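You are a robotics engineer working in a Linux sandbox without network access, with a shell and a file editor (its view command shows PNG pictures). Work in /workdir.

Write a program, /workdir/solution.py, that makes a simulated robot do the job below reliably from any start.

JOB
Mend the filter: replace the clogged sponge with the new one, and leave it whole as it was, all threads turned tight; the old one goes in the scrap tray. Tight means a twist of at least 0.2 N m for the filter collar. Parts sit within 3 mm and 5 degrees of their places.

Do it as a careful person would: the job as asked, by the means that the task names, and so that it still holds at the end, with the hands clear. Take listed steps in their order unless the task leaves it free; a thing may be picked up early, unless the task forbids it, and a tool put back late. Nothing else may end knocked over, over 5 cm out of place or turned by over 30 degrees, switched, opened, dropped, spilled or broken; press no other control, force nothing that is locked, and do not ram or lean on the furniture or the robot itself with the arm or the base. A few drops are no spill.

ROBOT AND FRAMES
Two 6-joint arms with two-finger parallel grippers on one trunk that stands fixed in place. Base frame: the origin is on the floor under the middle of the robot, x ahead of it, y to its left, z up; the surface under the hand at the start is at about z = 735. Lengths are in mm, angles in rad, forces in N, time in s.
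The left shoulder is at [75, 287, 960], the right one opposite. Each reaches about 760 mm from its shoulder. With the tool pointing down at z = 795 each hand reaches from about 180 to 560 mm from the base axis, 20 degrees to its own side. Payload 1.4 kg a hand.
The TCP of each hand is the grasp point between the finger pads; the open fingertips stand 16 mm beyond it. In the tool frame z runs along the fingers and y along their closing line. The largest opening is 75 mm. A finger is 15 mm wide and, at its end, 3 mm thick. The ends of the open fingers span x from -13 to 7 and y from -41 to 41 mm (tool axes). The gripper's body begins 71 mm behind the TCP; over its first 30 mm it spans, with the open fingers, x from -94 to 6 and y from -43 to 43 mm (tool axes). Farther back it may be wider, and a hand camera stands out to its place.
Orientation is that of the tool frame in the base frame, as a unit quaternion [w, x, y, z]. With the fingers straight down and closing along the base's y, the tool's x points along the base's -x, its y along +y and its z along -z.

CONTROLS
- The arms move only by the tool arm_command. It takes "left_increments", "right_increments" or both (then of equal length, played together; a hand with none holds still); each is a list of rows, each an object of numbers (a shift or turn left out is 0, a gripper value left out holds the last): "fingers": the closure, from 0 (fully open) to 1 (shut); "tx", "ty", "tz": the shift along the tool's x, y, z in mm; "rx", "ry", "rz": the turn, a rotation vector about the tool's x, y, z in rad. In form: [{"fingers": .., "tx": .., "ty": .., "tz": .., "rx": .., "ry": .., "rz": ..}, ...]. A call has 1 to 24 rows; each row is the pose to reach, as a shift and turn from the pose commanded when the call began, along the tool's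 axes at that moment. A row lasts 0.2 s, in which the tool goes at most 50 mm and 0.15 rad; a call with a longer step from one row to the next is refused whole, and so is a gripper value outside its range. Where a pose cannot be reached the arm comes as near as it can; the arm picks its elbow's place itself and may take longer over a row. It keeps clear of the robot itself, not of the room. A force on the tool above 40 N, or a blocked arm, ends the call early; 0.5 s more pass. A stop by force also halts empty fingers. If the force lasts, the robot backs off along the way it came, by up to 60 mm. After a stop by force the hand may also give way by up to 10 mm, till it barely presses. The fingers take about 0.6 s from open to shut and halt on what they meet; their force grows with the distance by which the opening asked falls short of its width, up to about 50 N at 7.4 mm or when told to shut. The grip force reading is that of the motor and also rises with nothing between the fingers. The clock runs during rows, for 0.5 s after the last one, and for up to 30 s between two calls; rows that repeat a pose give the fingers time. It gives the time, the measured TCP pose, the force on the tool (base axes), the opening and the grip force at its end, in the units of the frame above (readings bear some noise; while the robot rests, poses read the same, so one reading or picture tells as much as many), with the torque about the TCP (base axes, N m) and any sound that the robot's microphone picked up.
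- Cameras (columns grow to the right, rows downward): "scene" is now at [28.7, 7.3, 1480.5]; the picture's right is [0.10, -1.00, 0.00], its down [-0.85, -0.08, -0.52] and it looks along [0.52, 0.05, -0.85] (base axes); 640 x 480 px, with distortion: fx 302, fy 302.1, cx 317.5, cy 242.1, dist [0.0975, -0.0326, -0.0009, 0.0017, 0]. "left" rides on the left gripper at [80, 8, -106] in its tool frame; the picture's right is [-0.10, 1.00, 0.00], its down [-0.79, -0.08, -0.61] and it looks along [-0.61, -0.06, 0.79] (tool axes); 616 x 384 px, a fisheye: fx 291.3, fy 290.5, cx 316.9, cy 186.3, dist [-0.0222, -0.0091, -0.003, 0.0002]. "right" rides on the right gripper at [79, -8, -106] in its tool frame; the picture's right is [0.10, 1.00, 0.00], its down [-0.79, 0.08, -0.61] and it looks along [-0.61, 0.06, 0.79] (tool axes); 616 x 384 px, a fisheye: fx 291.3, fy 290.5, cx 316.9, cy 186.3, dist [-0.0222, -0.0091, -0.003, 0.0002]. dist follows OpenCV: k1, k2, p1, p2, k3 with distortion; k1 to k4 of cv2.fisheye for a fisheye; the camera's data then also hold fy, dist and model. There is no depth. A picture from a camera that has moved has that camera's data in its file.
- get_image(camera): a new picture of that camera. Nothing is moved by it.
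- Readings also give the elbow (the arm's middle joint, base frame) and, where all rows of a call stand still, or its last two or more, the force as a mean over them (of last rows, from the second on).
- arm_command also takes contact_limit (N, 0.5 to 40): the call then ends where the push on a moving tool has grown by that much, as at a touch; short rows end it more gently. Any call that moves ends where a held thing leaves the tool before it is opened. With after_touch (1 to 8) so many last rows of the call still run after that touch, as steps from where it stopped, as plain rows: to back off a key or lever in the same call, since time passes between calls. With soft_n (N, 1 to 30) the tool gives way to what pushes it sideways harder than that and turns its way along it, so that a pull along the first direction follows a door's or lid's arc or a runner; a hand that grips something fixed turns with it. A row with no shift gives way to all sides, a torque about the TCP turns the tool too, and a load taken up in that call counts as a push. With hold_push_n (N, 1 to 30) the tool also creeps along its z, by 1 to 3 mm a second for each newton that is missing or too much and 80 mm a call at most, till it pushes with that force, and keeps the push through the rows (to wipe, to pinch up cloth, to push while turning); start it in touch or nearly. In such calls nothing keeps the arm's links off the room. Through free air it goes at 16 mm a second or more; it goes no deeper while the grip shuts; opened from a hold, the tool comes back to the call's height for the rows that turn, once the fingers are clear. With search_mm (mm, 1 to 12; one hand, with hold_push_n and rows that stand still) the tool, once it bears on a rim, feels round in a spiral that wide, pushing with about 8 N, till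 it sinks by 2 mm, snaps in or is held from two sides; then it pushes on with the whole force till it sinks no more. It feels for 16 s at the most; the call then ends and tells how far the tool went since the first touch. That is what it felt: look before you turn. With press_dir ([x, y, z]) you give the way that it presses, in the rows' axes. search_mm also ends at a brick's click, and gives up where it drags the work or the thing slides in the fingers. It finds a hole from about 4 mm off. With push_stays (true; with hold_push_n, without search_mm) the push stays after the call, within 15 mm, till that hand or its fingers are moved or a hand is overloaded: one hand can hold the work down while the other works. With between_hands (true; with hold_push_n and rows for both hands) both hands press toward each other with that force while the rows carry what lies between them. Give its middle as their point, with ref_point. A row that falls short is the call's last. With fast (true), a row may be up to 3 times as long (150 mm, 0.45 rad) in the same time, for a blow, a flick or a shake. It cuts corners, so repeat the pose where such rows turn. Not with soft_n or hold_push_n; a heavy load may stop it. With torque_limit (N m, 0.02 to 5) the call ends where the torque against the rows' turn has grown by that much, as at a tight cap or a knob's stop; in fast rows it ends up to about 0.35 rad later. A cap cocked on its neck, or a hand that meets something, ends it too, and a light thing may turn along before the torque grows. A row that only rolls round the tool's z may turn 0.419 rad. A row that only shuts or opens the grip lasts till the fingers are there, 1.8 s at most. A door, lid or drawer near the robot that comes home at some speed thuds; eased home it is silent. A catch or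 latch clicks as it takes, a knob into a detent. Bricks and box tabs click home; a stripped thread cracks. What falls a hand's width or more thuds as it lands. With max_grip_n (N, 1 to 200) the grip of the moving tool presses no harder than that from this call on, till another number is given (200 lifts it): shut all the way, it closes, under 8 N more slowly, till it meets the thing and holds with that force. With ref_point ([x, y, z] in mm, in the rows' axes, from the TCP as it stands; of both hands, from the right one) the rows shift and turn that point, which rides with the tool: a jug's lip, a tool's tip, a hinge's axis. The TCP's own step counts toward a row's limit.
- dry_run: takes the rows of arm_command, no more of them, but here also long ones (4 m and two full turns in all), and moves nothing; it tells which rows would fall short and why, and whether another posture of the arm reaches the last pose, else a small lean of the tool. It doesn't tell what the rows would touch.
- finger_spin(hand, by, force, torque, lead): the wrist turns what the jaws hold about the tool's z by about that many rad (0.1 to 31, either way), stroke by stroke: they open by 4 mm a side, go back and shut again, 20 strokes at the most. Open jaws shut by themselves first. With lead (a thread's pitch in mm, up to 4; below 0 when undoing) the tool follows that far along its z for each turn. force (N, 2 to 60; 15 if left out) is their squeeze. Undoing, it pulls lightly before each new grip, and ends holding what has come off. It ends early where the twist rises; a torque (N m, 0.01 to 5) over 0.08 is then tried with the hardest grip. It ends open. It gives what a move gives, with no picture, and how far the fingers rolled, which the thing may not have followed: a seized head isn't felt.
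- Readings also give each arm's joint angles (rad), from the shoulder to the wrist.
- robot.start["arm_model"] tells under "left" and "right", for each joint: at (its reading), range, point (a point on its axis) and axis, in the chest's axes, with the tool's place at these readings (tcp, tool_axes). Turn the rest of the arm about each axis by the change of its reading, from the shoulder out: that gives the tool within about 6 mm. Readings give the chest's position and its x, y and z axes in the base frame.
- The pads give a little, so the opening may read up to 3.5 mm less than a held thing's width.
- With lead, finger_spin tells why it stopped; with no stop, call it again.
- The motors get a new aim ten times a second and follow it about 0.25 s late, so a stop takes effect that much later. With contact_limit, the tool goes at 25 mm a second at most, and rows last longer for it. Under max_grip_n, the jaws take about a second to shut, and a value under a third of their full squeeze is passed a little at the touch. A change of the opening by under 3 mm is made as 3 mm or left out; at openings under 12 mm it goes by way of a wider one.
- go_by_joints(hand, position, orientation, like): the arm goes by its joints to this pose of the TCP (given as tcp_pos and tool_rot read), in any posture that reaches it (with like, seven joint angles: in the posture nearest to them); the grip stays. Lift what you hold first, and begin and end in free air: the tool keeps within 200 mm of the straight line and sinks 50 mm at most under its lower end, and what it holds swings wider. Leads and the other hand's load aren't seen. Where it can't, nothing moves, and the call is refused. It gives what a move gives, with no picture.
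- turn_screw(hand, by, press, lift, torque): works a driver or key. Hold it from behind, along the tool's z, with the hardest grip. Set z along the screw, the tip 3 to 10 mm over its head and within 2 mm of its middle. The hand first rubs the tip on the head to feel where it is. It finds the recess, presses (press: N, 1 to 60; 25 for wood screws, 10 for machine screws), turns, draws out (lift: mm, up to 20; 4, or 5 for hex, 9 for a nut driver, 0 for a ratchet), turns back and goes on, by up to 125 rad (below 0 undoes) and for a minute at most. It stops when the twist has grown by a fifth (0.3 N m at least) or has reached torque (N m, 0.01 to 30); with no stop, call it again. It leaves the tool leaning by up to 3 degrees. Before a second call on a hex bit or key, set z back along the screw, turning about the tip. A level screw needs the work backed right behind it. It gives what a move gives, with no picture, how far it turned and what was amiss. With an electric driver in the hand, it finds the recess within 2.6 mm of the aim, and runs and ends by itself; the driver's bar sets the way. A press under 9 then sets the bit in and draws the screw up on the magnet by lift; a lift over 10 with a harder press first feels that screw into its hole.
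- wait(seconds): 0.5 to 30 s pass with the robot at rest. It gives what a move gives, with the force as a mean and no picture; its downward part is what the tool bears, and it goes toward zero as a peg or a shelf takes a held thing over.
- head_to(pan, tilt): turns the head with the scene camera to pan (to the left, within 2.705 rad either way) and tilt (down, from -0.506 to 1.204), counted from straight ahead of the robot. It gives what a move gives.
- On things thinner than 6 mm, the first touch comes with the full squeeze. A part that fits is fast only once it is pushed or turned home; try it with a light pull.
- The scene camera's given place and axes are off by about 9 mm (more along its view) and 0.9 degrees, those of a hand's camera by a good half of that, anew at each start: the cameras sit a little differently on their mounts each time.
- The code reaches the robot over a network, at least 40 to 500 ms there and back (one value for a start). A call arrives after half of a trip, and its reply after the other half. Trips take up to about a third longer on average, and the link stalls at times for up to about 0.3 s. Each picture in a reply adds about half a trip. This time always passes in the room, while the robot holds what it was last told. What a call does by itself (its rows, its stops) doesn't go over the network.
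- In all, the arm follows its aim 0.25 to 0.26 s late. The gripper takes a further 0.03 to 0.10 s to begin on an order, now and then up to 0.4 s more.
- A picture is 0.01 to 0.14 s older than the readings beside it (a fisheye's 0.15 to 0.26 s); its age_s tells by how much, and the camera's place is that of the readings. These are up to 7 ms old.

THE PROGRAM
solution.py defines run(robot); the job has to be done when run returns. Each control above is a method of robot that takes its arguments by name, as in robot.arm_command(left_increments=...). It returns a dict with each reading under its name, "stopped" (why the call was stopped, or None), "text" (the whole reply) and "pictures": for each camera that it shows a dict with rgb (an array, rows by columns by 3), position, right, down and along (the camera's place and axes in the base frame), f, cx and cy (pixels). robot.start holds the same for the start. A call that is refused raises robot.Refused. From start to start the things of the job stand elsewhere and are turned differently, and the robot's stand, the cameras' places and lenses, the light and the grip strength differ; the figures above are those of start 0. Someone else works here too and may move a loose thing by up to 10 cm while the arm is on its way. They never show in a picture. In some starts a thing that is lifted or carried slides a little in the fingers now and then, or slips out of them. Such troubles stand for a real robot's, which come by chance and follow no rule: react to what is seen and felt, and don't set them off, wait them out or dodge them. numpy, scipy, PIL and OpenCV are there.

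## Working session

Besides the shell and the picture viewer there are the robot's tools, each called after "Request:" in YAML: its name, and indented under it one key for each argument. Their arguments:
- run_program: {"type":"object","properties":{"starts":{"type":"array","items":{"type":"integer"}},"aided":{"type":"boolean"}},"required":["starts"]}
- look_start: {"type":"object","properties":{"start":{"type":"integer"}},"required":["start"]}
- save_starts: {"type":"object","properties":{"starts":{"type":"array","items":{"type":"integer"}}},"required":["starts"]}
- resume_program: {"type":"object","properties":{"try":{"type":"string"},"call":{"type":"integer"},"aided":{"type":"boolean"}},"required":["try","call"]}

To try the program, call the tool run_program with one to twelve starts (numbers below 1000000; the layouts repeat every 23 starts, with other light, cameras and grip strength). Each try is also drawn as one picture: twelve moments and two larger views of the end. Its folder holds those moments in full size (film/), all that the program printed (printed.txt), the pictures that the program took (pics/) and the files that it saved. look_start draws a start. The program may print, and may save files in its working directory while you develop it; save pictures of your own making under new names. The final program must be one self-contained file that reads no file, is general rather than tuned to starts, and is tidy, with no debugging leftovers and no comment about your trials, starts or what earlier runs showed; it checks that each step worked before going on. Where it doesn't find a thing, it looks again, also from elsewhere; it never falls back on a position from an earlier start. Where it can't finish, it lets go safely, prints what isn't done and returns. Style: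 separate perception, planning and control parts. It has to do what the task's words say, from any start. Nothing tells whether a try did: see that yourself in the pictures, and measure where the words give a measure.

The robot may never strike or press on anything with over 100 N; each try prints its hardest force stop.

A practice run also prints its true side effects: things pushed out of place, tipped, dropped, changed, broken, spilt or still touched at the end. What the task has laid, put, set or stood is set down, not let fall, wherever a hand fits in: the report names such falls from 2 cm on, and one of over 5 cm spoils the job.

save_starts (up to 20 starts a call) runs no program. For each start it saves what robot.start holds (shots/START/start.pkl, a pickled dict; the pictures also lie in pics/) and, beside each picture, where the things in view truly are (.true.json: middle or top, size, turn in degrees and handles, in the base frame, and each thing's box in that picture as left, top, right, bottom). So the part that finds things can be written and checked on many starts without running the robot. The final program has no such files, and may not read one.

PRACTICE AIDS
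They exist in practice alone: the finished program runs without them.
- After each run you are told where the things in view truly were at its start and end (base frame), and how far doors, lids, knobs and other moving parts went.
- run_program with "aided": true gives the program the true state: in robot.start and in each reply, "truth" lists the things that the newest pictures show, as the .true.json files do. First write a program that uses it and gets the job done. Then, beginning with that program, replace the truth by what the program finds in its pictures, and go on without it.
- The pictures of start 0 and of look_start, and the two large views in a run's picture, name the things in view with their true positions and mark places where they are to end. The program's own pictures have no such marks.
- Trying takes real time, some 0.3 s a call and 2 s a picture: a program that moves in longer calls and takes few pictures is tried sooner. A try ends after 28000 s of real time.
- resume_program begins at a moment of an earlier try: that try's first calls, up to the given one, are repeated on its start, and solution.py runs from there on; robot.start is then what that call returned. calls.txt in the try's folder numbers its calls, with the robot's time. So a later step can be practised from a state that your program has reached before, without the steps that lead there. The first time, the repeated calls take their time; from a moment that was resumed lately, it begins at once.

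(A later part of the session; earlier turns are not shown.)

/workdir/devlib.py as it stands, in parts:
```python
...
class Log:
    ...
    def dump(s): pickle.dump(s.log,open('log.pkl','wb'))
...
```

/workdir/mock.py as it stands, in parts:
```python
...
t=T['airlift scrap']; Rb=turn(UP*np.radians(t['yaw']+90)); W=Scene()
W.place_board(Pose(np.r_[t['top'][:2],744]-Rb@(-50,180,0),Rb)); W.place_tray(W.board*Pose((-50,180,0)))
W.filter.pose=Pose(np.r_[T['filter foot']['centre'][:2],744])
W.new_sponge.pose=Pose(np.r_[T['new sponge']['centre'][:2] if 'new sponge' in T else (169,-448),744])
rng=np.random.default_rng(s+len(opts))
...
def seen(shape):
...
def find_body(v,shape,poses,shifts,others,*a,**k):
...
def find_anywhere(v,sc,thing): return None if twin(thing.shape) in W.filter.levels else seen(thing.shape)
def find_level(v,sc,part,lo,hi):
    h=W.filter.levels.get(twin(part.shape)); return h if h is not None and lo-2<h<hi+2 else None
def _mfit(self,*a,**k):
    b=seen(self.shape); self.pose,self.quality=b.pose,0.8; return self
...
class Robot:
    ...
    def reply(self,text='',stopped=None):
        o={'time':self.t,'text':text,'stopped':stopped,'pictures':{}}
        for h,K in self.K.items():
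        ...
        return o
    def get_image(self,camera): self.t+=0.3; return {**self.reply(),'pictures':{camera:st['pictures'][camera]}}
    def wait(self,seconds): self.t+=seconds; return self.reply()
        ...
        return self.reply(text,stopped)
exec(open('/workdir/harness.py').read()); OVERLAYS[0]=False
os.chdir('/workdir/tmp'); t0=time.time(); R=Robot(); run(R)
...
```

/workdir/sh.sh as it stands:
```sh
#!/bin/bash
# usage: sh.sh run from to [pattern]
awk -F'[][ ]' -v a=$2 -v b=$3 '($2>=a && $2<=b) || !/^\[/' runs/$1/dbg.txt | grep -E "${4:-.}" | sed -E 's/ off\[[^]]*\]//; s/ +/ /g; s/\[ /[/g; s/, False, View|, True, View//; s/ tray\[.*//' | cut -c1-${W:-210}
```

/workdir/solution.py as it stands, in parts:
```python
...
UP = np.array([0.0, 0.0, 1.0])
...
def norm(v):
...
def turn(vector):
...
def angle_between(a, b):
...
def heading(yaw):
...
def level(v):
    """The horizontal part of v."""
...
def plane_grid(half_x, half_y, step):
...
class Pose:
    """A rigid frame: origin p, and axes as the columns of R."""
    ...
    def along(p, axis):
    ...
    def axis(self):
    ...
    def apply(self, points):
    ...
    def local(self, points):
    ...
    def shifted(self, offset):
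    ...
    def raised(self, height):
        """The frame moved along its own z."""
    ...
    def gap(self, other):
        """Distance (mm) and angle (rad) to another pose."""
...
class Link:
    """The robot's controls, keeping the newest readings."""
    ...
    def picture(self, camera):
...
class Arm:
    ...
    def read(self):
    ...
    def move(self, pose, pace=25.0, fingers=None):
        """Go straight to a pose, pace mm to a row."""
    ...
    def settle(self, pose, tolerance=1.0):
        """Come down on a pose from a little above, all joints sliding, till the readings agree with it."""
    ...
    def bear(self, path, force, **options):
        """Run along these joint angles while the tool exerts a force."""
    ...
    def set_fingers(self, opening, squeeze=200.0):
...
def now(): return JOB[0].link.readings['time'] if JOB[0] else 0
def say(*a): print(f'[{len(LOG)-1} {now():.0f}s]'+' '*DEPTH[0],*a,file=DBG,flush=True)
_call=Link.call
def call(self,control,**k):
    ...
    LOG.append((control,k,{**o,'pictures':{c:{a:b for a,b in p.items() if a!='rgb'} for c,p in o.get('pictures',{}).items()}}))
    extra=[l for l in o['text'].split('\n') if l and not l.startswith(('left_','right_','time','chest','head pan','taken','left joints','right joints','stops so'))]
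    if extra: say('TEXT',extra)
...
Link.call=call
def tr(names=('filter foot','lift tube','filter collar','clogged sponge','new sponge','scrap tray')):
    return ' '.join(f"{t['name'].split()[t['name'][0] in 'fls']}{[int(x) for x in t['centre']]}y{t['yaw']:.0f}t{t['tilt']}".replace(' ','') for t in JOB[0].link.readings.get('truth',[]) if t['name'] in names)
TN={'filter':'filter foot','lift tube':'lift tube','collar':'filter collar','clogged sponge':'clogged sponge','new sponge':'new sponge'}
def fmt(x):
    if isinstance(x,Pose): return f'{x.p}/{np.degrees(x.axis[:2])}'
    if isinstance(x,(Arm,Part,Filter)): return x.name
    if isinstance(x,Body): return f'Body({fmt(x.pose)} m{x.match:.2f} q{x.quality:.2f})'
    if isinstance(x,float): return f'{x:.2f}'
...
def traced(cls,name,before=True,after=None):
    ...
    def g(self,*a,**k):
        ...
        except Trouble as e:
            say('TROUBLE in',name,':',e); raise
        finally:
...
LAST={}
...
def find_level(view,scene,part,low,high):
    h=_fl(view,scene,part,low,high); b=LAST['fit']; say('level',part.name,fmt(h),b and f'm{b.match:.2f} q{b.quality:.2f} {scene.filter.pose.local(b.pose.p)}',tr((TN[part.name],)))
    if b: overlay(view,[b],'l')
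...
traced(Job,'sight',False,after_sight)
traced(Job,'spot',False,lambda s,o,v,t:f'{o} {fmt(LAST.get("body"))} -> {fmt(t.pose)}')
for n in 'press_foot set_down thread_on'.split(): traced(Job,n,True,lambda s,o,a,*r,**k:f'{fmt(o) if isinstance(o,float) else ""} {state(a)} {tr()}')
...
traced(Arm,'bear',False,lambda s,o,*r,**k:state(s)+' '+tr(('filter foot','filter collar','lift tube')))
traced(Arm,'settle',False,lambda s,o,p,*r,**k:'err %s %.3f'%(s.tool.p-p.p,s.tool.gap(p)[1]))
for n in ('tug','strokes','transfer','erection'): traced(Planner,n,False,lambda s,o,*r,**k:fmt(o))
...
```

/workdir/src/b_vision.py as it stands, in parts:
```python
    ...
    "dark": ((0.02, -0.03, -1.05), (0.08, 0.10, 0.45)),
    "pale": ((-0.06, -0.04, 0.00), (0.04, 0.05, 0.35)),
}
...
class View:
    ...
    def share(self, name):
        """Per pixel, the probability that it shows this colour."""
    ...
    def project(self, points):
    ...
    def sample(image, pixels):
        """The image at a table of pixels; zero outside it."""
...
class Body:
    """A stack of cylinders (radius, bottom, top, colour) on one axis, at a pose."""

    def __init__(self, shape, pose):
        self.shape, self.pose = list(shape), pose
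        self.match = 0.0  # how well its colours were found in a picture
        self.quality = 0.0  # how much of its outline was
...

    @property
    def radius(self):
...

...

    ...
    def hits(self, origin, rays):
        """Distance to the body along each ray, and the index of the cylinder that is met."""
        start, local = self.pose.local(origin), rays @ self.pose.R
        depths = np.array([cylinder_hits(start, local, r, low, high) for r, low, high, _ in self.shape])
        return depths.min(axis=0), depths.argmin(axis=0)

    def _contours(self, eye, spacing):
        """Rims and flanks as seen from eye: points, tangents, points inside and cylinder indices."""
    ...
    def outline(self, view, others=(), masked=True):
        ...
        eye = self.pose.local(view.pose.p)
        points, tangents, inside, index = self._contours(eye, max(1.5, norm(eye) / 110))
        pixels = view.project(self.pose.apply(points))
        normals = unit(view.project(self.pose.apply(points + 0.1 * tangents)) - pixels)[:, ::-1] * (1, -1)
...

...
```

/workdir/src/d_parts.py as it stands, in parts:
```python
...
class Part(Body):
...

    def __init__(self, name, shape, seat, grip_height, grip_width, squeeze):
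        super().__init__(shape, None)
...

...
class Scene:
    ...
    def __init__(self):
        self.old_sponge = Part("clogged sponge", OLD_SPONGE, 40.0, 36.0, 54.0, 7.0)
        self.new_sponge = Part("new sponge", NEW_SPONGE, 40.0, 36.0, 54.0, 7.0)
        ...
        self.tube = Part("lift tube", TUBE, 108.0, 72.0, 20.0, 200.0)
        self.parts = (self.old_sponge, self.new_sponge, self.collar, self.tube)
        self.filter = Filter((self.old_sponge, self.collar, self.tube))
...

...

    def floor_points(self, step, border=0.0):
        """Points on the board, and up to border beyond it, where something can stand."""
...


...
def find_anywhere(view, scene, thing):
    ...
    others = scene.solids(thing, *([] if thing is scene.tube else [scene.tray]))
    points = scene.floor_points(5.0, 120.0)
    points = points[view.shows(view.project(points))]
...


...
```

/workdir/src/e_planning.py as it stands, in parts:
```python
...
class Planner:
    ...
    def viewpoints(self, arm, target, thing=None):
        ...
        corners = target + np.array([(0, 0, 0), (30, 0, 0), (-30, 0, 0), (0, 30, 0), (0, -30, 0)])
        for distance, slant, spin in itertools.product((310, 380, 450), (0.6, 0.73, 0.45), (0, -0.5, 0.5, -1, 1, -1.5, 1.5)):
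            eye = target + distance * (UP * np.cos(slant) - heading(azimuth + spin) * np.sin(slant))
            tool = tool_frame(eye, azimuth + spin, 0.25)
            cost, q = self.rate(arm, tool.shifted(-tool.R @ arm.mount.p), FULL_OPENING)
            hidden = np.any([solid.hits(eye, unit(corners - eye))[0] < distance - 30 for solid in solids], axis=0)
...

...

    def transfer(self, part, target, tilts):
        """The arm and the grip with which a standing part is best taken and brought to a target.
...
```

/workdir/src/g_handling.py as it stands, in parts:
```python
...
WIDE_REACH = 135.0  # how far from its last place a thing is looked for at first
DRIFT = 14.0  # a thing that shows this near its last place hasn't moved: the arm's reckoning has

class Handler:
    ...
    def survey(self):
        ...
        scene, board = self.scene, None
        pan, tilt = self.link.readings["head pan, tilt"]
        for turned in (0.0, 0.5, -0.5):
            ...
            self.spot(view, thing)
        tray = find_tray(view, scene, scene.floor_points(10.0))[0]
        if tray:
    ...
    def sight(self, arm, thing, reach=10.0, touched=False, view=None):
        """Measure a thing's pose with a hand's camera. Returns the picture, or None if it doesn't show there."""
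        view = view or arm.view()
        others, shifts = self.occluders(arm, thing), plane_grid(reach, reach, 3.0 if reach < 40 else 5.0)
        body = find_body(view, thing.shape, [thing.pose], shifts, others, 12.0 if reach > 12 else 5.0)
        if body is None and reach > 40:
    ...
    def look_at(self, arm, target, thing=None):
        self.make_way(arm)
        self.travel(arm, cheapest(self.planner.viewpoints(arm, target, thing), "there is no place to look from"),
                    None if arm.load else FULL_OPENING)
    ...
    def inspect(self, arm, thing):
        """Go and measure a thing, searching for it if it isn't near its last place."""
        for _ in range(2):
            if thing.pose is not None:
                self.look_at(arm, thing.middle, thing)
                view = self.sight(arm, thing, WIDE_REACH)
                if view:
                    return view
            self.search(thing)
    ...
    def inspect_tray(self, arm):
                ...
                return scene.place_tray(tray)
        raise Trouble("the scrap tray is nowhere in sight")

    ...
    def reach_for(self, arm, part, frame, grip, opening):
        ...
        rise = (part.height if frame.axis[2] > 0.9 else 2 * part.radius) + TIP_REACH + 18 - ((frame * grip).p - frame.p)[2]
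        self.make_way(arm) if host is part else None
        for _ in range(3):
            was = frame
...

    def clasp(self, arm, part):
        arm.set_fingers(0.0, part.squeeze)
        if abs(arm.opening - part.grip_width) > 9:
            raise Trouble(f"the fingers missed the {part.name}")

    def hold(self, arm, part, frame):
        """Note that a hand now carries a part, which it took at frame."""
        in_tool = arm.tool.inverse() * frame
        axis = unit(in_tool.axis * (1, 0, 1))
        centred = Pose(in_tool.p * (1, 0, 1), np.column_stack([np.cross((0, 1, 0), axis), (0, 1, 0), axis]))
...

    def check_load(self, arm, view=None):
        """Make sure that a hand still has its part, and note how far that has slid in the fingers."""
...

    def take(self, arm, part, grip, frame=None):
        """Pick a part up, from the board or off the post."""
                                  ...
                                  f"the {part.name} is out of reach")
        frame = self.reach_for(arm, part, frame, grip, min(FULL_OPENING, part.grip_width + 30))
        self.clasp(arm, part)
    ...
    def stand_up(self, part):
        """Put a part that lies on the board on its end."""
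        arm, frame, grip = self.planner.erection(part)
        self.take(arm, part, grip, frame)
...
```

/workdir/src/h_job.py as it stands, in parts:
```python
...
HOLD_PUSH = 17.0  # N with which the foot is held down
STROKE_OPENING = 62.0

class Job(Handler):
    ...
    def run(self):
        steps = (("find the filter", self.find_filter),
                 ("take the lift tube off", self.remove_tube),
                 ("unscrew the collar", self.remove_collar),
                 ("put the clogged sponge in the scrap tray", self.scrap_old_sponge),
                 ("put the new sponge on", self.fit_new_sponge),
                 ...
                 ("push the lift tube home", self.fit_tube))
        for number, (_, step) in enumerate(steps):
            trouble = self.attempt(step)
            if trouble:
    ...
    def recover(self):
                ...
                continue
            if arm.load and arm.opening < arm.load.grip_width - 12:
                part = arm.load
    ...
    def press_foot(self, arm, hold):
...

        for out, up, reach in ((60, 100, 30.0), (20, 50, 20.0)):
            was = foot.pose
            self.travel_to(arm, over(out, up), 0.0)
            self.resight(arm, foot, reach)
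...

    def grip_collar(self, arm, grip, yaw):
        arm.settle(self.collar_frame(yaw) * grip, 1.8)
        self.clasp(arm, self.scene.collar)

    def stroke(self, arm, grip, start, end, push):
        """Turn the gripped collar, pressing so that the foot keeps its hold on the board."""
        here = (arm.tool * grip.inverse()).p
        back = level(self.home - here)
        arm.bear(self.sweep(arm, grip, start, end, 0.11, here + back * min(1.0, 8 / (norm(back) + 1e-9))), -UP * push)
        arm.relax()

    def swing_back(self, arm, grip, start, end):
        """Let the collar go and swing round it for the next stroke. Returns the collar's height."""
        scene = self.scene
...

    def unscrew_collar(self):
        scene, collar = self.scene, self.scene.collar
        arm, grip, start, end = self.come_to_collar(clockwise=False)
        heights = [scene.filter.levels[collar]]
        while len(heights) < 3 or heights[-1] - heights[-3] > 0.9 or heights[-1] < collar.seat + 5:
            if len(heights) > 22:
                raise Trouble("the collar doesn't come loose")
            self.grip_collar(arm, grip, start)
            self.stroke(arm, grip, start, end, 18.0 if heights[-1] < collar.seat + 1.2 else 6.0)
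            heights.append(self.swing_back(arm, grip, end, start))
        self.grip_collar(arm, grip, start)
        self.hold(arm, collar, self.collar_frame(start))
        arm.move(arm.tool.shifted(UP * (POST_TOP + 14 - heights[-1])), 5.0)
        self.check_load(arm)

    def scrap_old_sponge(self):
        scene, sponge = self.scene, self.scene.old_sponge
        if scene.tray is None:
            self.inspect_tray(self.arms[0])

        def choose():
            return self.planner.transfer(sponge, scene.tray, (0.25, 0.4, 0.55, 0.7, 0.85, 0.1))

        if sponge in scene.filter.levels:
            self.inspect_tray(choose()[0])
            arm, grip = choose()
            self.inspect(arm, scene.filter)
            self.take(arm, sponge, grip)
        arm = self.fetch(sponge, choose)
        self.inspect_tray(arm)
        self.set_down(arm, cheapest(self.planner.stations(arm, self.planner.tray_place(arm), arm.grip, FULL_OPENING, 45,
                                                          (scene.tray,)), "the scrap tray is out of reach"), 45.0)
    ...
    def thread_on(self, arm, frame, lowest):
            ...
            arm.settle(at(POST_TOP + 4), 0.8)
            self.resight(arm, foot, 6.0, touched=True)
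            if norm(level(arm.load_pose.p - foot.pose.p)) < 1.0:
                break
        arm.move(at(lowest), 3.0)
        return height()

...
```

```bash
cd /workdir && cat > ed.py <<'E'
def sub(f,a,b,n=1):
    p='/workdir/src/'+f if '/' not in f else f
    s=open(p).read(); assert s.count(a)>=1,(f,a[:60]); assert n==0 or s.count(a)==n,(f,a[:60],s.count(a))
    open(p,'w').write(s.replace(a,b))
def cut(f,a,z,b):
    p='/workdir/src/'+f if '/' not in f else f
    s=open(p).read(); i=s.index(a); j=s.index(z,i+1) if z else len(s)
    open(p,'w').write(s[:i]+b+s[j:])
E
cat > e1.py <<'E'
from ed import *
B='b_vision.py'
sub(B,'"pale": ((-0.06, -0.04, 0.00), (0.04, 0.05, 0.35))','"pale": ((-0.02, -0.09, -0.08), (0.055, 0.065, 0.35))')
sub(B,'''    """A stack of cylinders (radius, bottom, top, colour) on one axis, at a pose."""

    def __init__(self, shape, pose):
        self.shape, self.pose = list(shape), pose
''','''    """A stack of cylinders (radius, bottom, top, colour) on one axis, at a pose; it may be squashed along its y."""

    def __init__(self, shape, pose, squash=1.0):
        self.shape, self.pose = list(shape), pose
        self.scale = np.array([1.0, squash, 1.0])
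''')
sub(B,"start, local = self.pose.local(origin), rays @ self.pose.R\n        depths","start, local = self.pose.local(origin) / self.scale, rays @ self.pose.R / self.scale\n        depths")
sub(B,'''        points, tangents, inside, index = self._contours(eye, max(1.5, norm(eye) / 110))
''','''        *vectors, index = self._contours(eye / self.scale, max(1.5, norm(eye) / 110))
        points, tangents, inside = np.array(vectors) * self.scale
''')
D='d_parts.py'
cut(D,'    def __init__(self, name, shape, seat','    @property','''    def __init__(self, name, shape, seat, grip_height, grip_width, soft=False):
        super().__init__(shape, None)
        self.name = name
        self.seat = seat  # height of its underside in the finished filter
        self.grip_height, self.grip_width = grip_height, grip_width
        self.soft = soft  # it is squashed to its grip width, not gripped hard

''')
cut(D,'        self.old_sponge = Part','        self.parts =','''        self.old_sponge = Part("clogged sponge", OLD_SPONGE, 40.0, 36.0, 48.0, soft=True)
        self.new_sponge = Part("new sponge", NEW_SPONGE, 40.0, 36.0, 50.0, soft=True)
        self.collar = Part("collar", COLLAR, 90.0, 19.0, 42.0)
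        self.tube = Part("lift tube", TUBE, 108.0, 72.0, 20.0)
''')
sub(D,'''    def floor_points(self, step''','''    def over_board(self, points, border):
        return (np.abs(self.board.local(points)[:, :2]) < np.add(BOARD_HALF, border)).all(axis=1)

    def floor_points(self, step''')
sub(D,"points = scene.floor_points(5.0, 120.0)","points = scene.floor_points(5.0, 50.0)")
G='g_handling.py'
sub(G,'''        body = find_body(view, thing.shape, [thing.pose], shifts''','''        shifts = shifts[self.scene.over_board(thing.middle + shifts, 50.0)]
        body = find_body(view, thing.shape, [thing.pose], shifts''')
sub(G,"        self.make_way(arm) if host is part else None\n","")
sub(G,"        frame = self.reach_for(arm, part, frame, grip, min(","        self.make_way(arm)\n        frame = self.reach_for(arm, part, frame, grip, min(")
cut(G,'    def clasp(','    def hold(','''    def clasp(self, arm, part):
        if part.soft:
            arm.set_fingers(part.grip_width, SOFT_SQUEEZE)
            return
        arm.set_fingers(0.0)
        if abs(arm.opening - part.grip_width) > 9:
            raise Trouble(f"the fingers missed the {part.name}")

''')
cut(G,'    def check_load(','    def take(','''    def still_holds(self, arm, view=None):
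        part = arm.load
        if not part.soft:
            return arm.opening > part.grip_width - 12
        view = view or arm.view()
        probes = view.project(arm.tool.apply(plane_grid(10, 10, 5.0)))
        return view.sample(view.share(part.shape[0][3]), probes[None]).mean() > 0.3

    def check_load(self, arm, view=None):
        """Make sure that a hand still has its part, and note how far that has slid in the fingers."""
        part, was, view = arm.load, arm.load_pose, view or arm.view()
        if not self.still_holds(arm, view):
            raise Trouble(f"the {part.name} slipped out of the fingers")
        body = find_held(view, part, was, arm.opening)
        if body and (norm(body.pose.p - was.p) > 3.5 or angle_between(body.pose.axis, was.axis) > 0.1):
            self.hold(arm, part, body.pose)

''')
sub(G,"DRIFT = 14.0","SOFT_SQUEEZE = 8.0  # N\nDRIFT = 14.0")
sub(D,'def find_level(','''def find_held(view, part, pose, opening):
    """A part between the fingers, near the pose at which it was taken; or None."""
    squash = min(1.0, opening / (2 * part.radius)) if part.soft else 1.0
    body = Body(part.shape, pose, squash).fit(view, 2.0, 0.05)
    if body.quality < 0.55:
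        slides = np.arange(-24, 25, 1.5)[:, None] * pose.axis
        for pitch in (0, -0.2, 0.2, -0.4, 0.4):
            slid = Body(part.shape, pose.turned(turn(pose.R[:, 1] * pitch), view.gripper.pose.p), squash)
            if slid.seek(view, slides).fit(view, 2.5, 0.1).quality > body.quality + 0.08:
                body = slid
    return body if body.quality > 0.5 else None


def find_level(''')
P='e_planning.py'
cut(P,'        for distance, slant, spin in itertools.product((310','            cost, q =','''        for distance, slant, spin in itertools.product((310, 380, 450), (0.6, 0.73, 0.45, 0.95), (0, -0.5, 0.5, -1, 1, -1.5, 1.5)):
            eye = target + distance * (UP * np.cos(slant) - heading(azimuth + spin) * np.sin(slant))
            tool = tool_frame(eye, azimuth + spin, max(0.25, slant - 0.5))
''')
H='h_job.py'
sub(H,"if arm.load and arm.opening < arm.load.grip_width - 12:","if arm.load and not self.still_holds(arm):")
sub(H,'''        for out, up, reach in ((60, 100, 30.0), (20, 50, 20.0)):
            was = foot.pose
''','''        for widest, up, reach in ((60, 100, 30.0), (20, 50, 20.0)):
            was = foot.pose
            out = cheapest([(self.planner.rate(arm, over(out, up), 0.0)[0] - out / 40, out) for out in range(0, widest + 1, 10)],
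                           "the foot is out of reach")
''')
sub(H,"STROKE_OPENING = 62.0","STROKE_OPENING = 60.0\nTHREAD_TURN = 3 * 2 * np.pi  # rad from the collar's seat to the top of its thread")
cut(H,'    def grip_collar(','    def stroke(','''    def grip_collar(self, arm, grip, yaw):
        """Grip the collar low on its rim, yet clear of the sponge."""
        collar = self.scene.collar
        lower = np.clip(self.scene.filter.levels[collar] - collar.seat - 2.5, 0, 2.5)
        for _ in range(3):
            arm.settle(self.collar_frame(yaw).raised(-lower) * grip, 1.8)
            self.clasp(arm, collar)
            if arm.opening < 46:
                return
            arm.set_fingers(STROKE_OPENING)
            lower -= 1.5

''')
cut(H,'    def unscrew_collar(','    def scrap_old','''    def unscrew_collar(self):
        scene, collar = self.scene, self.scene.collar
        arm, grip, start, end = self.come_to_collar(clockwise=False)
        height, turned = scene.filter.levels[collar], 0.0
        for _ in range(14):
            self.grip_collar(arm, grip, start)
            self.stroke(arm, grip, start, end, 18.0 if height < collar.seat + 1.2 else 6.0)
            turned += end - start
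            if turned > 1.07 * THREAD_TURN and height > collar.seat + 6 and self.lift_collar(arm, grip):
                return
            height = self.swing_back(arm, grip, end, start)
        raise Trouble("the collar doesn't come loose")

    def lift_collar(self, arm, grip):
        """Lift the gripped collar off the post, unless the foot comes along. Returns whether it is off."""
        foot, collar = self.scene.filter, self.scene.collar
        down, frame = arm.tool, (arm.tool * grip.inverse())
        foot.pose = Pose(level(frame.p) + UP * foot.pose.p[2])
        arm.move(down.shifted(UP * 11), 4.0)
        rest = foot.without(collar)
        view = arm.view()
        body = find_body(view, rest.shape, [rest.pose, rest.pose.raised(10)], plane_grid(6, 6, 3.0), [Body(COLLAR, arm.tool * grip.inverse())], 5.0)
        if body is None or body.pose.p[2] > foot.pose.p[2] + 5:
            arm.move(down, 3.0)
            return False
        self.hold(arm, collar, arm.tool * grip.inverse())
        arm.move(down.shifted(UP * 42), 5.0)
        self.check_load(arm)
        return True

''')
sub(H,"        arm.view()\n\n    # --- putting","        self.resight(arm, sponge, 24.0, touched=True)\n\n    # --- putting")
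sub(H,'''            self.resight(arm, foot, 6.0, touched=True)
''','''            self.check_load(arm, self.resight(arm, foot, 6.0, touched=True))
''')
sub(H,'''        arm.move(at(lowest), 3.0)
''','''        for goal in (112, 103, 95, 80, 60):
            if goal > lowest + 2:
                arm.move(at(goal), 3.0)
                self.check_load(arm)
        arm.move(at(lowest), 3.0)
        self.check_load(arm)
''')
sub(H,'''        for _ in range(2):
            self.grip_collar(arm, grip, start)
            path = self.sweep(arm, grip, start, end, 0.05)
            for first in range(0, len(path) - 1, 5):
                arm.bear(path[first:first + 6], -UP * 16)
''','''        for push in (14, 14, 22):
            self.grip_collar(arm, grip, start)
            path = self.sweep(arm, grip, start, end, 0.07)
            for first in range(0, len(path) - 1, 8):
                arm.bear(path[first:first + 9], -UP * push)
''')
sub(H,"        for number, (_, step) in enumerate(steps):\n","        for number, (_, step) in enumerate(steps):\n")
E
./py e1.py && cat > harness.py <<'E'
# ---- dev harness ----
import pickle,sys,time,traceback,os,types,base64,zlib,copy
np.set_printoptions(precision=1,suppress=True,linewidth=220)
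_m=types.ModuleType('sol'); sys.modules['sol']=_m
for _k,_v in list(globals().items()):
    if isinstance(_v,type) and _v.__module__==Pose.__module__ and _v is not Pose: _v.__module__='sol'; setattr(_m,_k,_v)
Pose.__module__='sol'; _m.Pose=Pose
DBG=open(os.environ.get('DBGFILE','dbg.txt'),'w'); LOG=[]; DEPTH=[0]; JOB=[None]; SAVE=[True]; VIS=[]; RESUME=[None]; SNAPS={}; LAST={}
def now(): return JOB[0].link.readings['time'] if JOB[0] else 0
def say(*a): print(f'[{len(LOG)-1} {now():.0f}s]'+' '*DEPTH[0],*a,file=DBG,flush=True)
_call=Link.call
def call(self,control,**k):
    o=_call(self,control,**k)
    for c,p in o.get('pictures',{}).items():
        if SAVE[0] and control=='get_image':
            cv2.imwrite(f'im_{len(LOG):03d}.jpg',np.asarray(p['rgb'])[...,::-1],[cv2.IMWRITE_JPEG_QUALITY,95,cv2.IMWRITE_JPEG_SAMPLING_FACTOR,cv2.IMWRITE_JPEG_SAMPLING_FACTOR_444])
            LAST['pic']=len(LOG)
    LOG.append((control,k,{**o,'pictures':{c:{a:b for a,b in p.items() if a!='rgb'} for c,p in o.get('pictures',{}).items()}}))
    extra=[l for l in o['text'].split('\n') if l and not l.startswith(('left_','right_','time','chest','head pan','taken','left joints','right joints','stops so'))]
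    if extra: say('TEXT',extra)
    return o
Link.call=call
def tr(names=('filter foot','lift tube','filter collar','clogged sponge','new sponge')):
    return ' '.join(f"{t['name'].split()[t['name'][0] in 'fls']}{[int(x) for x in t['centre']]}y{t['yaw']:.0f}t{t['tilt']}".replace(' ','') for t in JOB[0].link.readings.get('truth',[]) if t['name'] in names)
TN={'filter':'filter foot','lift tube':'lift tube','collar':'filter collar','clogged sponge':'clogged sponge','new sponge':'new sponge'}
def fmt(x):
    if isinstance(x,Pose): return f'{x.p}/{np.degrees(x.axis[:2])}'
    if isinstance(x,(Arm,Part,Filter)): return x.name
    if isinstance(x,Body): return f'Body({fmt(x.pose)} m{x.match:.2f} q{x.quality:.2f})'
    if isinstance(x,float): return f'{x:.2f}'
    if isinstance(x,(tuple,)): return '('+', '.join(map(fmt,x))+')'
    if isinstance(x,(View,Box,Scene,list)) or callable(x): return type(x).__name__
    return str(x)
def state(a):
    r=a.link.readings
    return f"{a.name[0]} {a.tool.p} F{np.array(r[a.name+'_wrist_force'])} T{(100*a.torque).round().astype(int)} w{a.opening} g{r[a.name+'_grasp_force']}"
def traced(cls,name,before=True,after=None):
    if not hasattr(cls,name): return
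    f=getattr(cls,name)
    def g(self,*a,**k):
        head=name+'('+', '.join(map(fmt,a))+')'
        if before: say(head); DEPTH[0]+=1
        try: out=f(self,*a,**k)
        except Trouble as e:
            if not getattr(e,'said',0): say('TROUBLE in',name,':',e); e.said=1
            raise
        finally:
            if before: DEPTH[0]-=1
        if after: say('=',name if before else head,after(self,out,*a,**k))
        return out
    g.__name__=name
    setattr(cls,name,g)
def recorded(name,after=None):
    f=globals()[name]
    def g(view,*a,**k):
        if SAVE[0]: args=pickle.dumps((a,k))
        LAST['fit']=None; out=f(view,*a,**k)
        if SAVE[0]: VIS.append(dict(i=LAST['pic'],name=name,pose=view.pose,tool=view.gripper and view.gripper.pose,args=args,out=pickle.dumps(out),last=pickle.dumps(LAST['fit']),truth=JOB[0].link.readings.get('truth')))
        if after: after(out,view,*a,**k)
        return out
    globals()[name]=g
_fit=Body.fit
def fit(self,*a,**k):
    _fit(self,*a,**k); LAST['fit']=self; return self
Body.fit=fit
recorded('find_body',lambda b,*a,**k:LAST.update(body=b or LAST['fit']))
def _lv(h,view,scene,part,*a):
    b=LAST['fit']; say('level',part.name,fmt(h),b and f'm{b.match:.2f} q{b.quality:.2f} {scene.filter.pose.local(b.pose.p)}',tr((TN[part.name],'filter foot')))
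recorded('find_level',_lv)
recorded('find_tray',lambda o,*a:say('tray',fmt(o[0]),'%.2f'%o[1],tr(('scrap tray',))))
def _hd(b,view,part,pose,opening):
    f=JOB[0].scene.filter.pose; T={t['name']:np.array(t['centre']) for t in JOB[0].link.readings.get('truth',[]) if 'centre' in t}
    rel=f'rel{pose.apply(UP*part.height/2)-f.p} true{T[TN[part.name]]-T["filter foot"]+(0,0,61)}' if TN[part.name] in T and 'filter foot' in T else ''
    say('held',part.name,'w',opening,b and f'q{b.quality:.2f} {fmt(pose.inverse()*b.pose)}',rel,tr((TN[part.name],)))
recorded('find_held',_hd)
def after_sight(self,out,arm,thing,*a,**k):
    return f"{'ok' if out else 'MISSED'} {fmt(LAST['body'])} -> {thing.pose.p} sh{arm.shift[:2]} {tr((TN[thing.name],))}"
for n in 'find_filter remove_tube remove_collar scrap_old_sponge fit_new_sponge fit_collar fit_tube check_work withdraw recover retrieve search inspect inspect_tray stand_up take park pull_tube tighten'.split(): traced(Job,n)
traced(Job,'sight',False,after_sight)
traced(Job,'spot',False,lambda s,o,v,t:f'{o} {fmt(LAST.get("body"))} -> {fmt(t.pose)}')
for n in 'press_foot set_down thread_on lift_collar'.split(): traced(Job,n,True,lambda s,o,a,*r,**k:f'{fmt(o) if isinstance(o,(float,bool)) else ""} {state(a)} {tr()}')
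traced(Job,'clasp',False,lambda s,o,a,*r,**k:state(a))
traced(Arm,'bear',False,lambda s,o,*r,**k:state(s)+' '+tr(('filter foot','filter collar','lift tube')))
traced(Arm,'settle',False,lambda s,o,p,*r,**k:'err %s %.3f'%(s.tool.p-p.p,s.tool.gap(p)[1]))
for n in ('tug','strokes','transfer','erection'): traced(Planner,n,False,lambda s,o,*r,**k:fmt(o))
_play=Link.play
def play(self,plans,*a,**k):
    _play(self,plans,*a,**k)
    if len(plans)>1: say('two',*[state(arm) for arm in plans],tr(('filter foot','lift tube')))
Link.play=play
_attempt=Job.attempt
def attempt(self,step):
    if RESUME[0]:
        if step.__name__!=RESUME[0]: return None
        RESUME[0]=None
    if SAVE[0]:
        link=self.link; keep=link.robot,link.readings,[a.finger_shots for a in self.arms]
        link.robot=None; link.readings={k:v for k,v in link.readings.items() if k!='pictures'}
        for a in self.arms: a.finger_shots=[None]*3
        SNAPS[step.__name__]=(len(LOG)-1,pickle.dumps(self)); link.robot,link.readings=keep[:2]
        for a,f in zip(self.arms,keep[2]): a.finger_shots=f
    return _attempt(self,step)
Job.attempt=attempt
SNAP=None
def run(robot):
    LOG.append(('start',{},robot.start))
    try:
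        if SNAP:
            RESUME[0],n,blob=SNAP; JOB[0]=pickle.loads(zlib.decompress(base64.b64decode(blob))); JOB[0].link.robot=robot; LOG.extend([LOG[0]]*n)
        else: JOB[0]=Job(Link(robot))
        JOB[0].run()
        if 'truth' in robot.start: JOB[0].link.picture('scene'); say('END',tr())
    except BaseException:
        say(traceback.format_exc()); raise
    finally:
        if SAVE[0]: pickle.dump(LOG,open('log.pkl','wb')); pickle.dump(VIS,open('vis.pkl','wb')); pickle.dump(SNAPS,open('snaps.pkl','wb'))
E
cat > build.py <<'E'
"""build.py final | dev [extra.py ...] [@run:step]"""
import glob,sys,pickle,zlib,base64
src=''.join(open(f).read() for f in sorted(glob.glob('/workdir/src/[a-y]_*.py')))
mode=sys.argv[1] if len(sys.argv)>1 else 'dev'
if mode!='final':
    src+='\n\n'+open('/workdir/harness.py').read()
    for extra in sys.argv[2:]:
        if extra[0]=='@':
            run,step=extra[1:].split(':'); n,blob=pickle.load(open(f'/workdir/runs/{run}/snaps.pkl','rb'))[step]
            src+=f'\nSNAP=({step!r},{n},{base64.b64encode(zlib.compress(blob))!r})\n'; print('resume',run,'call',n)
        else: src+='\n'+open(extra).read()
open('/workdir/solution.py','w').write(src)
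print(mode,len(src.split('\n')),'lines')
E
python3 - <<'E'
s=open('/workdir/mock.py').read()
s=s.replace("OVERLAYS[0]=False","SAVE[0]=False")
s=s.replace("def _mfit(","def find_held(v,part,pose,w): return seen(part.shape)\nHandler.still_holds=lambda s,a,v=None: R.held[a.name] is not None\ndef _mfit(")
s=s.replace("                if w<1:\n","                if w<1 or (k.get('max_grip_n',200)<20):\n")
open('/workdir/mock.py','w').write(s)
E
for s in 0 2 11 5; do ./py mock.py $s; done
```

```text
0 sim 614s cpu 28s calls 311 troubles 0 worst (0, 'filter', 'right', 17) q3 0.78 {'new sponge': 40.0, 'collar': 90.0, 'lift tube': 108.0} tray [0.2 0.1]
2 sim 610s cpu 26s calls 312 troubles 0 worst (0, 'filter', 'left', 17) q3 1.00 {'new sponge': 40.0, 'collar': 90.0, 'lift tube': 108.0} tray [0.  0.1]
11 sim 614s cpu 29s calls 311 troubles 0 worst (0, 'filter', 'right', 17) q3 0.73 {'new sponge': 40.0, 'collar': 90.0, 'lift tube': 108.0} tray [-12.7  -5.4]
Gave up because no hand can bring the new sponge to its place. Not done: put the new sponge on; screw the collar on tight; push the lift tube home.
5 sim 293s cpu 19s calls 152 troubles 4 worst (2, 'Box[60. 60. 11.]', 'right', 141) q3 1.07 {} tray [0.2 0.7]
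```

```bash
cd /workdir && ./py build.py dev
```

```text
dev 2156 lines
```

Request:
run_program:
  starts: [0,1,2,6,11,18]
  aided: true

```text
start 0: the program ran to its end; ended at 509 s after 265 calls; force stops 0; side effects: airlift sponge is still touched; picture: runs/019_start0/film.png
truly, at the start (base frame, mm): filter foot middle [433.0, 51.0, 805.0], turned -52.0 degrees; new sponge middle [517.0, -157.0, 769.0], turned 90.0 degrees; filter collar middle [433.0, 51.0, 842.0], turned -52.0 degrees; lift tube middle [433.0, 51.0, 895.0], turned -52.0 degrees; clogged sponge middle [433.0, 51.0, 809.0], turned -52.0 degrees; airlift scrap top [553.0, 227.0, 748.0], turned -90.0 degrees; scrap tray middle [553.0, 227.0, 755.0], turned -90.0 degrees; filter work board middle [601.0, 47.0, 739.0], turned -90.0 degrees
truly, at the end (base frame, mm): filter foot middle [411.0, 62.0, 805.0], turned -44.0 degrees; new sponge middle [417.0, 68.0, 898.0], turned 122.0 degrees; filter collar middle [341.0, -64.0, 752.0], turned -55.0 degrees; lift tube middle [397.0, 206.0, 786.0], turned -36.0 degrees; clogged sponge middle [549.0, 221.0, 773.0], turned -46.0 degrees; filter work board middle [601.0, 47.0, 739.0], turned -90.0 degrees; scrap tray middle [553.0, 227.0, 755.0], turned -90.0 degrees; filter leaflet middle [760.0, 45.0, 877.0], turned -90.0 degrees
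Gave up because the new sponge doesn't go down the post. Not done: put the new sponge on; screw the collar on tight; push the lift tube home.

start 1: the program ran to its end; ended at 34 s after 6 calls; force stops 0; side effects: none; picture: runs/019_start1/film.png
truly, at the start (base frame, mm): filter foot middle [496.0, 22.0, 805.0], turned -76.0 degrees; new sponge middle [406.0, -121.0, 769.0], turned 163.0 degrees; filter collar middle [496.0, 22.0, 842.0], turned -76.0 degrees; lift tube middle [496.0, 22.0, 895.0], turned -76.0 degrees; clogged sponge middle [496.0, 22.0, 809.0], turned -76.0 degrees; airlift scrap top [473.0, 212.0, 748.0], turned -89.0 degrees; scrap tray middle [473.0, 212.0, 755.0], turned -89.0 degrees; filter work board middle [526.0, 33.0, 739.0], turned -89.0 degrees
truly, at the end (base frame, mm): filter foot middle [496.0, 22.0, 805.0], turned -76.0 degrees; new sponge middle [406.0, -121.0, 769.0], turned 163.0 degrees; filter collar middle [496.0, 22.0, 842.0], turned -76.0 degrees; lift tube middle [496.0, 22.0, 895.0], turned -76.0 degrees; clogged sponge middle [496.0, 22.0, 809.0], turned -76.0 degrees; airlift scrap top [473.0, 212.0, 748.0], turned -89.0 degrees; scrap tray middle [473.0, 212.0, 755.0], turned -89.0 degrees
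Gave up because the two hands can't both get at the filter. Not done: take the lift tube off; unscrew the collar; put the clogged sponge in the scrap tray; put the new sponge on; screw the collar on tight; push the lift tube home.

start 2: the program ran to its end; ended at 489 s after 236 calls; force stops 0; side effects: none; picture: runs/019_start2/film.png
truly, at the start (base frame, mm): filter foot middle [335.0, -82.0, 805.0], turned -124.0 degrees; new sponge middle [443.0, -258.0, 769.0], turned 96.0 degrees; filter collar middle [335.0, -82.0, 842.0], turned -124.0 degrees; lift tube middle [335.0, -82.0, 895.0], turned -124.0 degrees; clogged sponge middle [335.0, -82.0, 809.0], turned -124.0 degrees; airlift scrap top [470.0, 136.0, 748.0], turned -92.0 degrees; scrap tray middle [470.0, 136.0, 755.0], turned -92.0 degrees; filter work board middle [514.0, -45.0, 739.0], turned -92.0 degrees; filter leaflet middle [673.0, -51.0, 877.0], turned -92.0 degrees
truly, at the end (base frame, mm): filter foot middle [310.0, -70.0, 805.0], turned -166.0 degrees; new sponge middle [309.0, -69.0, 809.0], turned 151.0 degrees; filter collar middle [453.0, -124.0, 752.0], turned -176.0 degrees; lift tube middle [262.0, 42.0, 786.0], turned -131.0 degrees; clogged sponge middle [465.0, 140.0, 773.0], turned -110.0 degrees; airlift scrap top [471.0, 136.0, 748.0], turned -92.0 degrees
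Gave up because the new sponge can't be made out. Not done: put the new sponge on; screw the collar on tight; push the lift tube home.

start 6: the program ran to its end; ended at 447 s after 209 calls; force stops 0; side effects: none; picture: runs/019_start6/film.png
truly, at the start (base frame, mm): filter foot middle [244.0, 166.0, 805.0], turned -63.0 degrees; new sponge middle [481.0, 189.0, 769.0], turned 70.0 degrees; filter collar middle [244.0, 166.0, 842.0], turned -63.0 degrees; lift tube middle [244.0, 166.0, 895.0], turned -63.0 degrees; clogged sponge middle [244.0, 166.0, 809.0], turned -63.0 degrees; airlift scrap top [210.0, 369.0, 748.0], turned -44.0 degrees; filter leaflet middle [485.0, 393.0, 877.0], turned -44.0 degrees; filter work board middle [374.0, 279.0, 739.0], turned -44.0 degrees; scrap tray middle [210.0, 369.0, 755.0], turned -44.0 degrees
truly, at the end (base frame, mm): filter foot middle [233.0, 145.0, 805.0], turned -38.0 degrees; new sponge middle [481.0, 189.0, 769.0], turned 70.0 degrees; filter collar middle [377.0, 134.0, 752.0], turned -38.0 degrees; lift tube middle [342.0, 42.0, 786.0], turned -109.0 degrees; clogged sponge middle [347.0, 237.0, 769.0], turned 62.0 degrees; airlift scrap top [210.0, 369.0, 748.0], turned -44.0 degrees; scrap tray middle [210.0, 369.0, 755.0], turned -44.0 degrees; filter leaflet middle [485.0, 393.0, 877.0], turned -44.0 degrees; filter work board middle [374.0, 279.0, 739.0], turned -44.0 degrees
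Gave up because stopped in row 15 (left hand): the held thing left the tool; the commanded pose is now the measured one. Not done: put the clogged sponge in the scrap tray; put the new sponge on; screw the collar on tight; push the lift tube home.

start 11: the program ran to its end; ended at 370 s after 172 calls; force stops 0; side effects: airlift old was dropped, not set down; picture: runs/019_start11/film.png
truly, at the start (base frame, mm): filter foot middle [462.0, 46.0, 805.0], turned -170.0 degrees; new sponge middle [414.0, -244.0, 769.0], turned -84.0 degrees; filter collar middle [462.0, 46.0, 842.0], turned -170.0 degrees; lift tube middle [462.0, 46.0, 895.0], turned -170.0 degrees; clogged sponge middle [462.0, 46.0, 809.0], turned -170.0 degrees; airlift scrap top [680.0, 76.0, 748.0], turned -134.0 degrees; filter work board middle [590.0, -88.0, 739.0], turned -134.0 degrees
truly, at the end (base frame, mm): filter foot middle [455.0, 46.0, 805.0], turned -163.0 degrees; new sponge middle [413.0, -244.0, 769.0], turned -84.0 degrees; filter collar middle [510.0, 196.0, 752.0], turned -119.0 degrees; lift tube middle [314.0, -6.0, 786.0], turned 170.0 degrees; clogged sponge middle [578.0, -3.0, 773.0], turned -109.0 degrees; airlift scrap top [680.0, 76.0, 748.0], turned -134.0 degrees
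Gave up because no hand can stand the clogged sponge up. Not done: put the clogged sponge in the scrap tray; put the new sponge on; screw the collar on tight; push the lift tube home.

start 18: the program ran to its end; ended at 602 s after 259 calls; force stops 0; side effects: none; picture: runs/019_start18/film.png
truly, at the start (base frame, mm): filter foot middle [472.0, 70.0, 805.0], turned -70.0 degrees; new sponge middle [608.0, -26.0, 769.0], turned 112.0 degrees; filter collar middle [472.0, 70.0, 842.0], turned -70.0 degrees; lift tube middle [472.0, 70.0, 895.0], turned -70.0 degrees; clogged sponge middle [472.0, 70.0, 809.0], turned -70.0 degrees; airlift scrap top [558.0, 224.0, 748.0], turned -89.0 degrees; scrap tray middle [558.0, 224.0, 755.0], turned -89.0 degrees
truly, at the end (base frame, mm): filter foot middle [475.0, 159.0, 805.0], turned -51.0 degrees; new sponge middle [475.0, 159.0, 809.0], turned 149.0 degrees; filter collar middle [350.0, -36.0, 752.0], turned -73.0 degrees; lift tube middle [377.0, 201.0, 786.0], turned -60.0 degrees; clogged sponge middle [576.0, 249.0, 773.0], turned -32.0 degrees; airlift scrap top [571.0, 252.0, 748.0], turned -104.0 degrees
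Gave up because the new sponge can't be made out. Not done: put the new sponge on; screw the collar on tight; push the lift tube home.
```

```bash
cd /workdir; ./sh.sh 019_start0 84 222 "held|lift_c|clasp|TROU|TEXT|thread_on|set_down|sight.*, 6.00|fit_|level" | sed -E 's/ (new|collar|tube|clogged|foot)\[[^ ]*//2g'
```

```text
[90 201s] level collar 98.33 m0.78 q0.58 [0.9 2.3 98.3] foot[432,49,805]y-47t0
[92 204s] = clasp(left, collar) l [416.7 52.4 859.4] F[-0.9 0.5 2.5] T[10 6 1] w43.5 g49.9
[100 224s] level collar 99.09 m0.86 q0.68 [0.7 0.8 99.1] foot[432,46,805]y-44t0
[104 233s] = clasp(left, collar) l [416.1 50.2 857.9] F[-4.3 1.4 0.4] T[6 -9 5] w44.2 g49.8
[107 242s] lift_collar(left, [0. 0. 19.]/[14.2 0. ])
[111 247s] held collar w 44.2 q0.71 [-3.2 0.1 3.5]/[-1.6 -0.3] rel[0.9 -0.3 139.9] true[0. -1. 142.] collar[431,47,886]y67t2
[111 247s] = lift_collar True l [421.2 59.3 895.6] F[2.2 -1.7 -0.9] T[-1 -2 2] w44.2 g49.5 foot[431,48,805]y-42t0
[111 247s] set_down(left, [327.5 -62. 744. ]/[0. 0.])
[113 253s] held collar w 42.8 q0.76 [-4. -0.1 1.2]/[4.8 -0.3] rel[-89.1 -125.9 44.6] true[-87. -116. 44.] collar[344,-68,788]y-55t4
[118 261s] = set_down l [332.4 -62.5 787. ] F[1.6 -0.7 -2.9] T[-5 -1 2] w71.8 g0.1 foot[431,48,805]y-42t0
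[129 281s] = sight(left, filter, 6.00) ok Body([418.1 58.5 744.4]/[0.3 -0.5] m0.77 q0.72) -> [418.4 57.6 744.4] sh[4.3 17.6] foot[431,48,805]y-42t0
[130 284s] = clasp(left, clogged sponge) l [419.9 58. 820.7] F[-1.4 1. 1. ] T[0 5 -1] w50.6 g9.7
[131 288s] TEXT ['stopped in row 16 (left hand): the held thing left the tool; the commanded pose is now the measured one']
[131 288s] TROUBLE in take : stopped in row 16 (left hand): the held thing left the tool; the commanded pose is now the measured one
[136 293s] level clogged sponge 39.87 m0.76 q0.79 [-0.4 0.1 39.9] foot[422,53,805]y-42t0
[146 312s] = sight(left, filter, 6.00) ok Body([418.1 55.6 744.1]/[-0.5 0. ] m0.78 q0.74) -> [417.4 55.7 744.1] sh[15.1 8. ] foot[422,53,805]y-42t0
[147 315s] = clasp(left, clogged sponge) l [418.4 56.2 820.8] F[-0.6 1.2 1.6] T[2 5 6] w52.4 g12.0
[148 319s] TEXT ['stopped in row 17 (left hand): the held thing left the tool; the commanded pose is now the measured one']
[148 319s] TROUBLE in take : stopped in row 17 (left hand): the held thing left the tool; the commanded pose is now the measured one
[153 325s] set_down(left, [546.2 234.7 748. ]/[0. 0.], 45.00)
[155 327s] held clogged sponge w 48.3 q0.82 [-9.6 0.1 -20.4]/[20.7 -0.3] rel[125.9 180.1 72.2] true[133. 167. 50.] clogged[545,228,794]y-34t21
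[157 333s] TEXT ['stopped in row 6 (left hand): the held thing left the tool; the commanded pose is now the measured one']
[157 333s] TROUBLE in set_down : stopped in row 6 (left hand): the held thing left the tool; the commanded pose is now the measured one
[162 340s] set_down(left, [548.7 229.7 748. ]/[0. 0.], 45.00)
[164 344s] held clogged sponge w 47.8 q0.85 [-21.3 -1.8 6.5]/[25.1 2.3] rel[123.9 174.1 62.5] true[121. 167. 64.] clogged[533,228,808]y-54t28
[169 354s] = set_down l [534.8 234.9 827.3] F[1.2 0.7 -1.8] T[-2 -6 2] w75.0 g0.1 foot[412,61,805]y-41t0
[170 354s] fit_new_sponge()
[180 379s] = sight(right, new sponge, 6.00) ok Body([506.8 -147.4 744.3]/[-0.1 0.6] m0.96 q0.88) -> [506.7 -147. 744.2] sh[-8.1 10.8] new[517,-157,769]y90t0
[181 382s] TEXT ['stopped in row 2 (right hand): the held thing left the tool; the commanded pose is now the measured one']
[181 382s] TROUBLE in clasp : stopped in row 2 (right hand): the held thing left the tool; the commanded pose is now the measured one
[184 388s] fit_new_sponge()
[193 405s] = sight(right, new sponge, 6.00) ok Body([506.6 -146.4 744.2]/[-0.3 0.5] m0.96 q0.88) -> [506.2 -146.1 744.1] sh[-8.6 11.2] new[517,-157,769]y90t0
[197 412s] = sight(right, new sponge, 6.00) ok Body([506.3 -146.4 744.2]/[0.1 0.5] m0.96 q0.88) -> [506.3 -146. 744.1] sh[-8.6 11.2] new[517,-157,769]y90t0
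[198 414s] = clasp(right, new sponge) r [505.8 -145.6 780. ] F[-4.1 -1.3 1.3] T[2 -3 -4] w49.9 g3.3
[199 416s] TEXT ['stopped in row 1 (right hand): the held thing left the tool; the commanded pose is now the measured one']
[199 416s] TROUBLE in take : stopped in row 1 (right hand): the held thing left the tool; the commanded pose is now the measured one
[202 420s] fit_new_sponge()
[202 420s] thread_on(right, [417.4 55.7 784.1]/[0. 0.], 35.00)
[204 424s] held new sponge w 49.7 q0.87 [-1.7 -0.3 0.9]/[1.6 1.2] rel[15.2 -11.2 178.9] true[14. -13. 179.] new[426,48,923]y117t1
[206 426s] held new sponge w 49.7 q0.87 [-1.6 -0.3 0.9]/[1.4 1.1] rel[0.7 2.8 178.8] true[-1. 1. 179.] new[411,62,923]y116t1
[210 433s] = sight(right, filter, 6.00) ok Body([397.7 71.8 745.6]/[-0.7 -1. ] m0.89 q0.87) -> [395.5 69.7 745.3] sh[-7.9 10.6] foot[412,61,805]y-41t0
[210 433s] held new sponge w 49.7 q0.87 [-1.5 -0.2 0.8]/[1.4 1.1] rel[2.6 -0.9 151.5] true[0. -3. 151.] new[412,58,895]y115t0
[214 440s] = sight(right, filter, 6.00) ok Body([396. 69.8 745. ]/[-0.5 -0.3] m0.89 q0.87) -> [394.8 68.8 744.8] sh[-7.9 10.6] foot[412,61,805]y-41t0
[214 440s] held new sponge w 49.7 q0.87 [-1.5 -0.2 0.8]/[1.3 1.1] rel[0.3 -0.4 150.9] true[-2. -3. 151.] new[410,58,895]y115t1
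[216 443s] held new sponge w 49.5 q0.86 [-1.8 -0.3 0.9]/[1.6 1.1] rel[0.6 1.8 140.2] true[-2. -1. 140.] new[410,60,884]y114t2
[218 445s] held new sponge w 49.5 q0.86 [-0.9 -0.1 0.9]/[-0.1 0.8] rel[1.4 0.6 130.4] true[-2. -1. 130.] new[410,60,874]y114t3
[220 447s] held new sponge w 49.7 q0.85 [-0.9 0. 1.3]/[-0.5 0.8] rel[1.3 1.4 122.7] true[-2. -1. 123.] new[410,60,867]y114t4
[222 450s] held new sponge w 49.5 q0.84 [-4.9 -0.3 2.8]/[5.5 1.3] rel[4. 3.6 114.7] true[0. 1. 116.] new[412,62,860]y117t1
```

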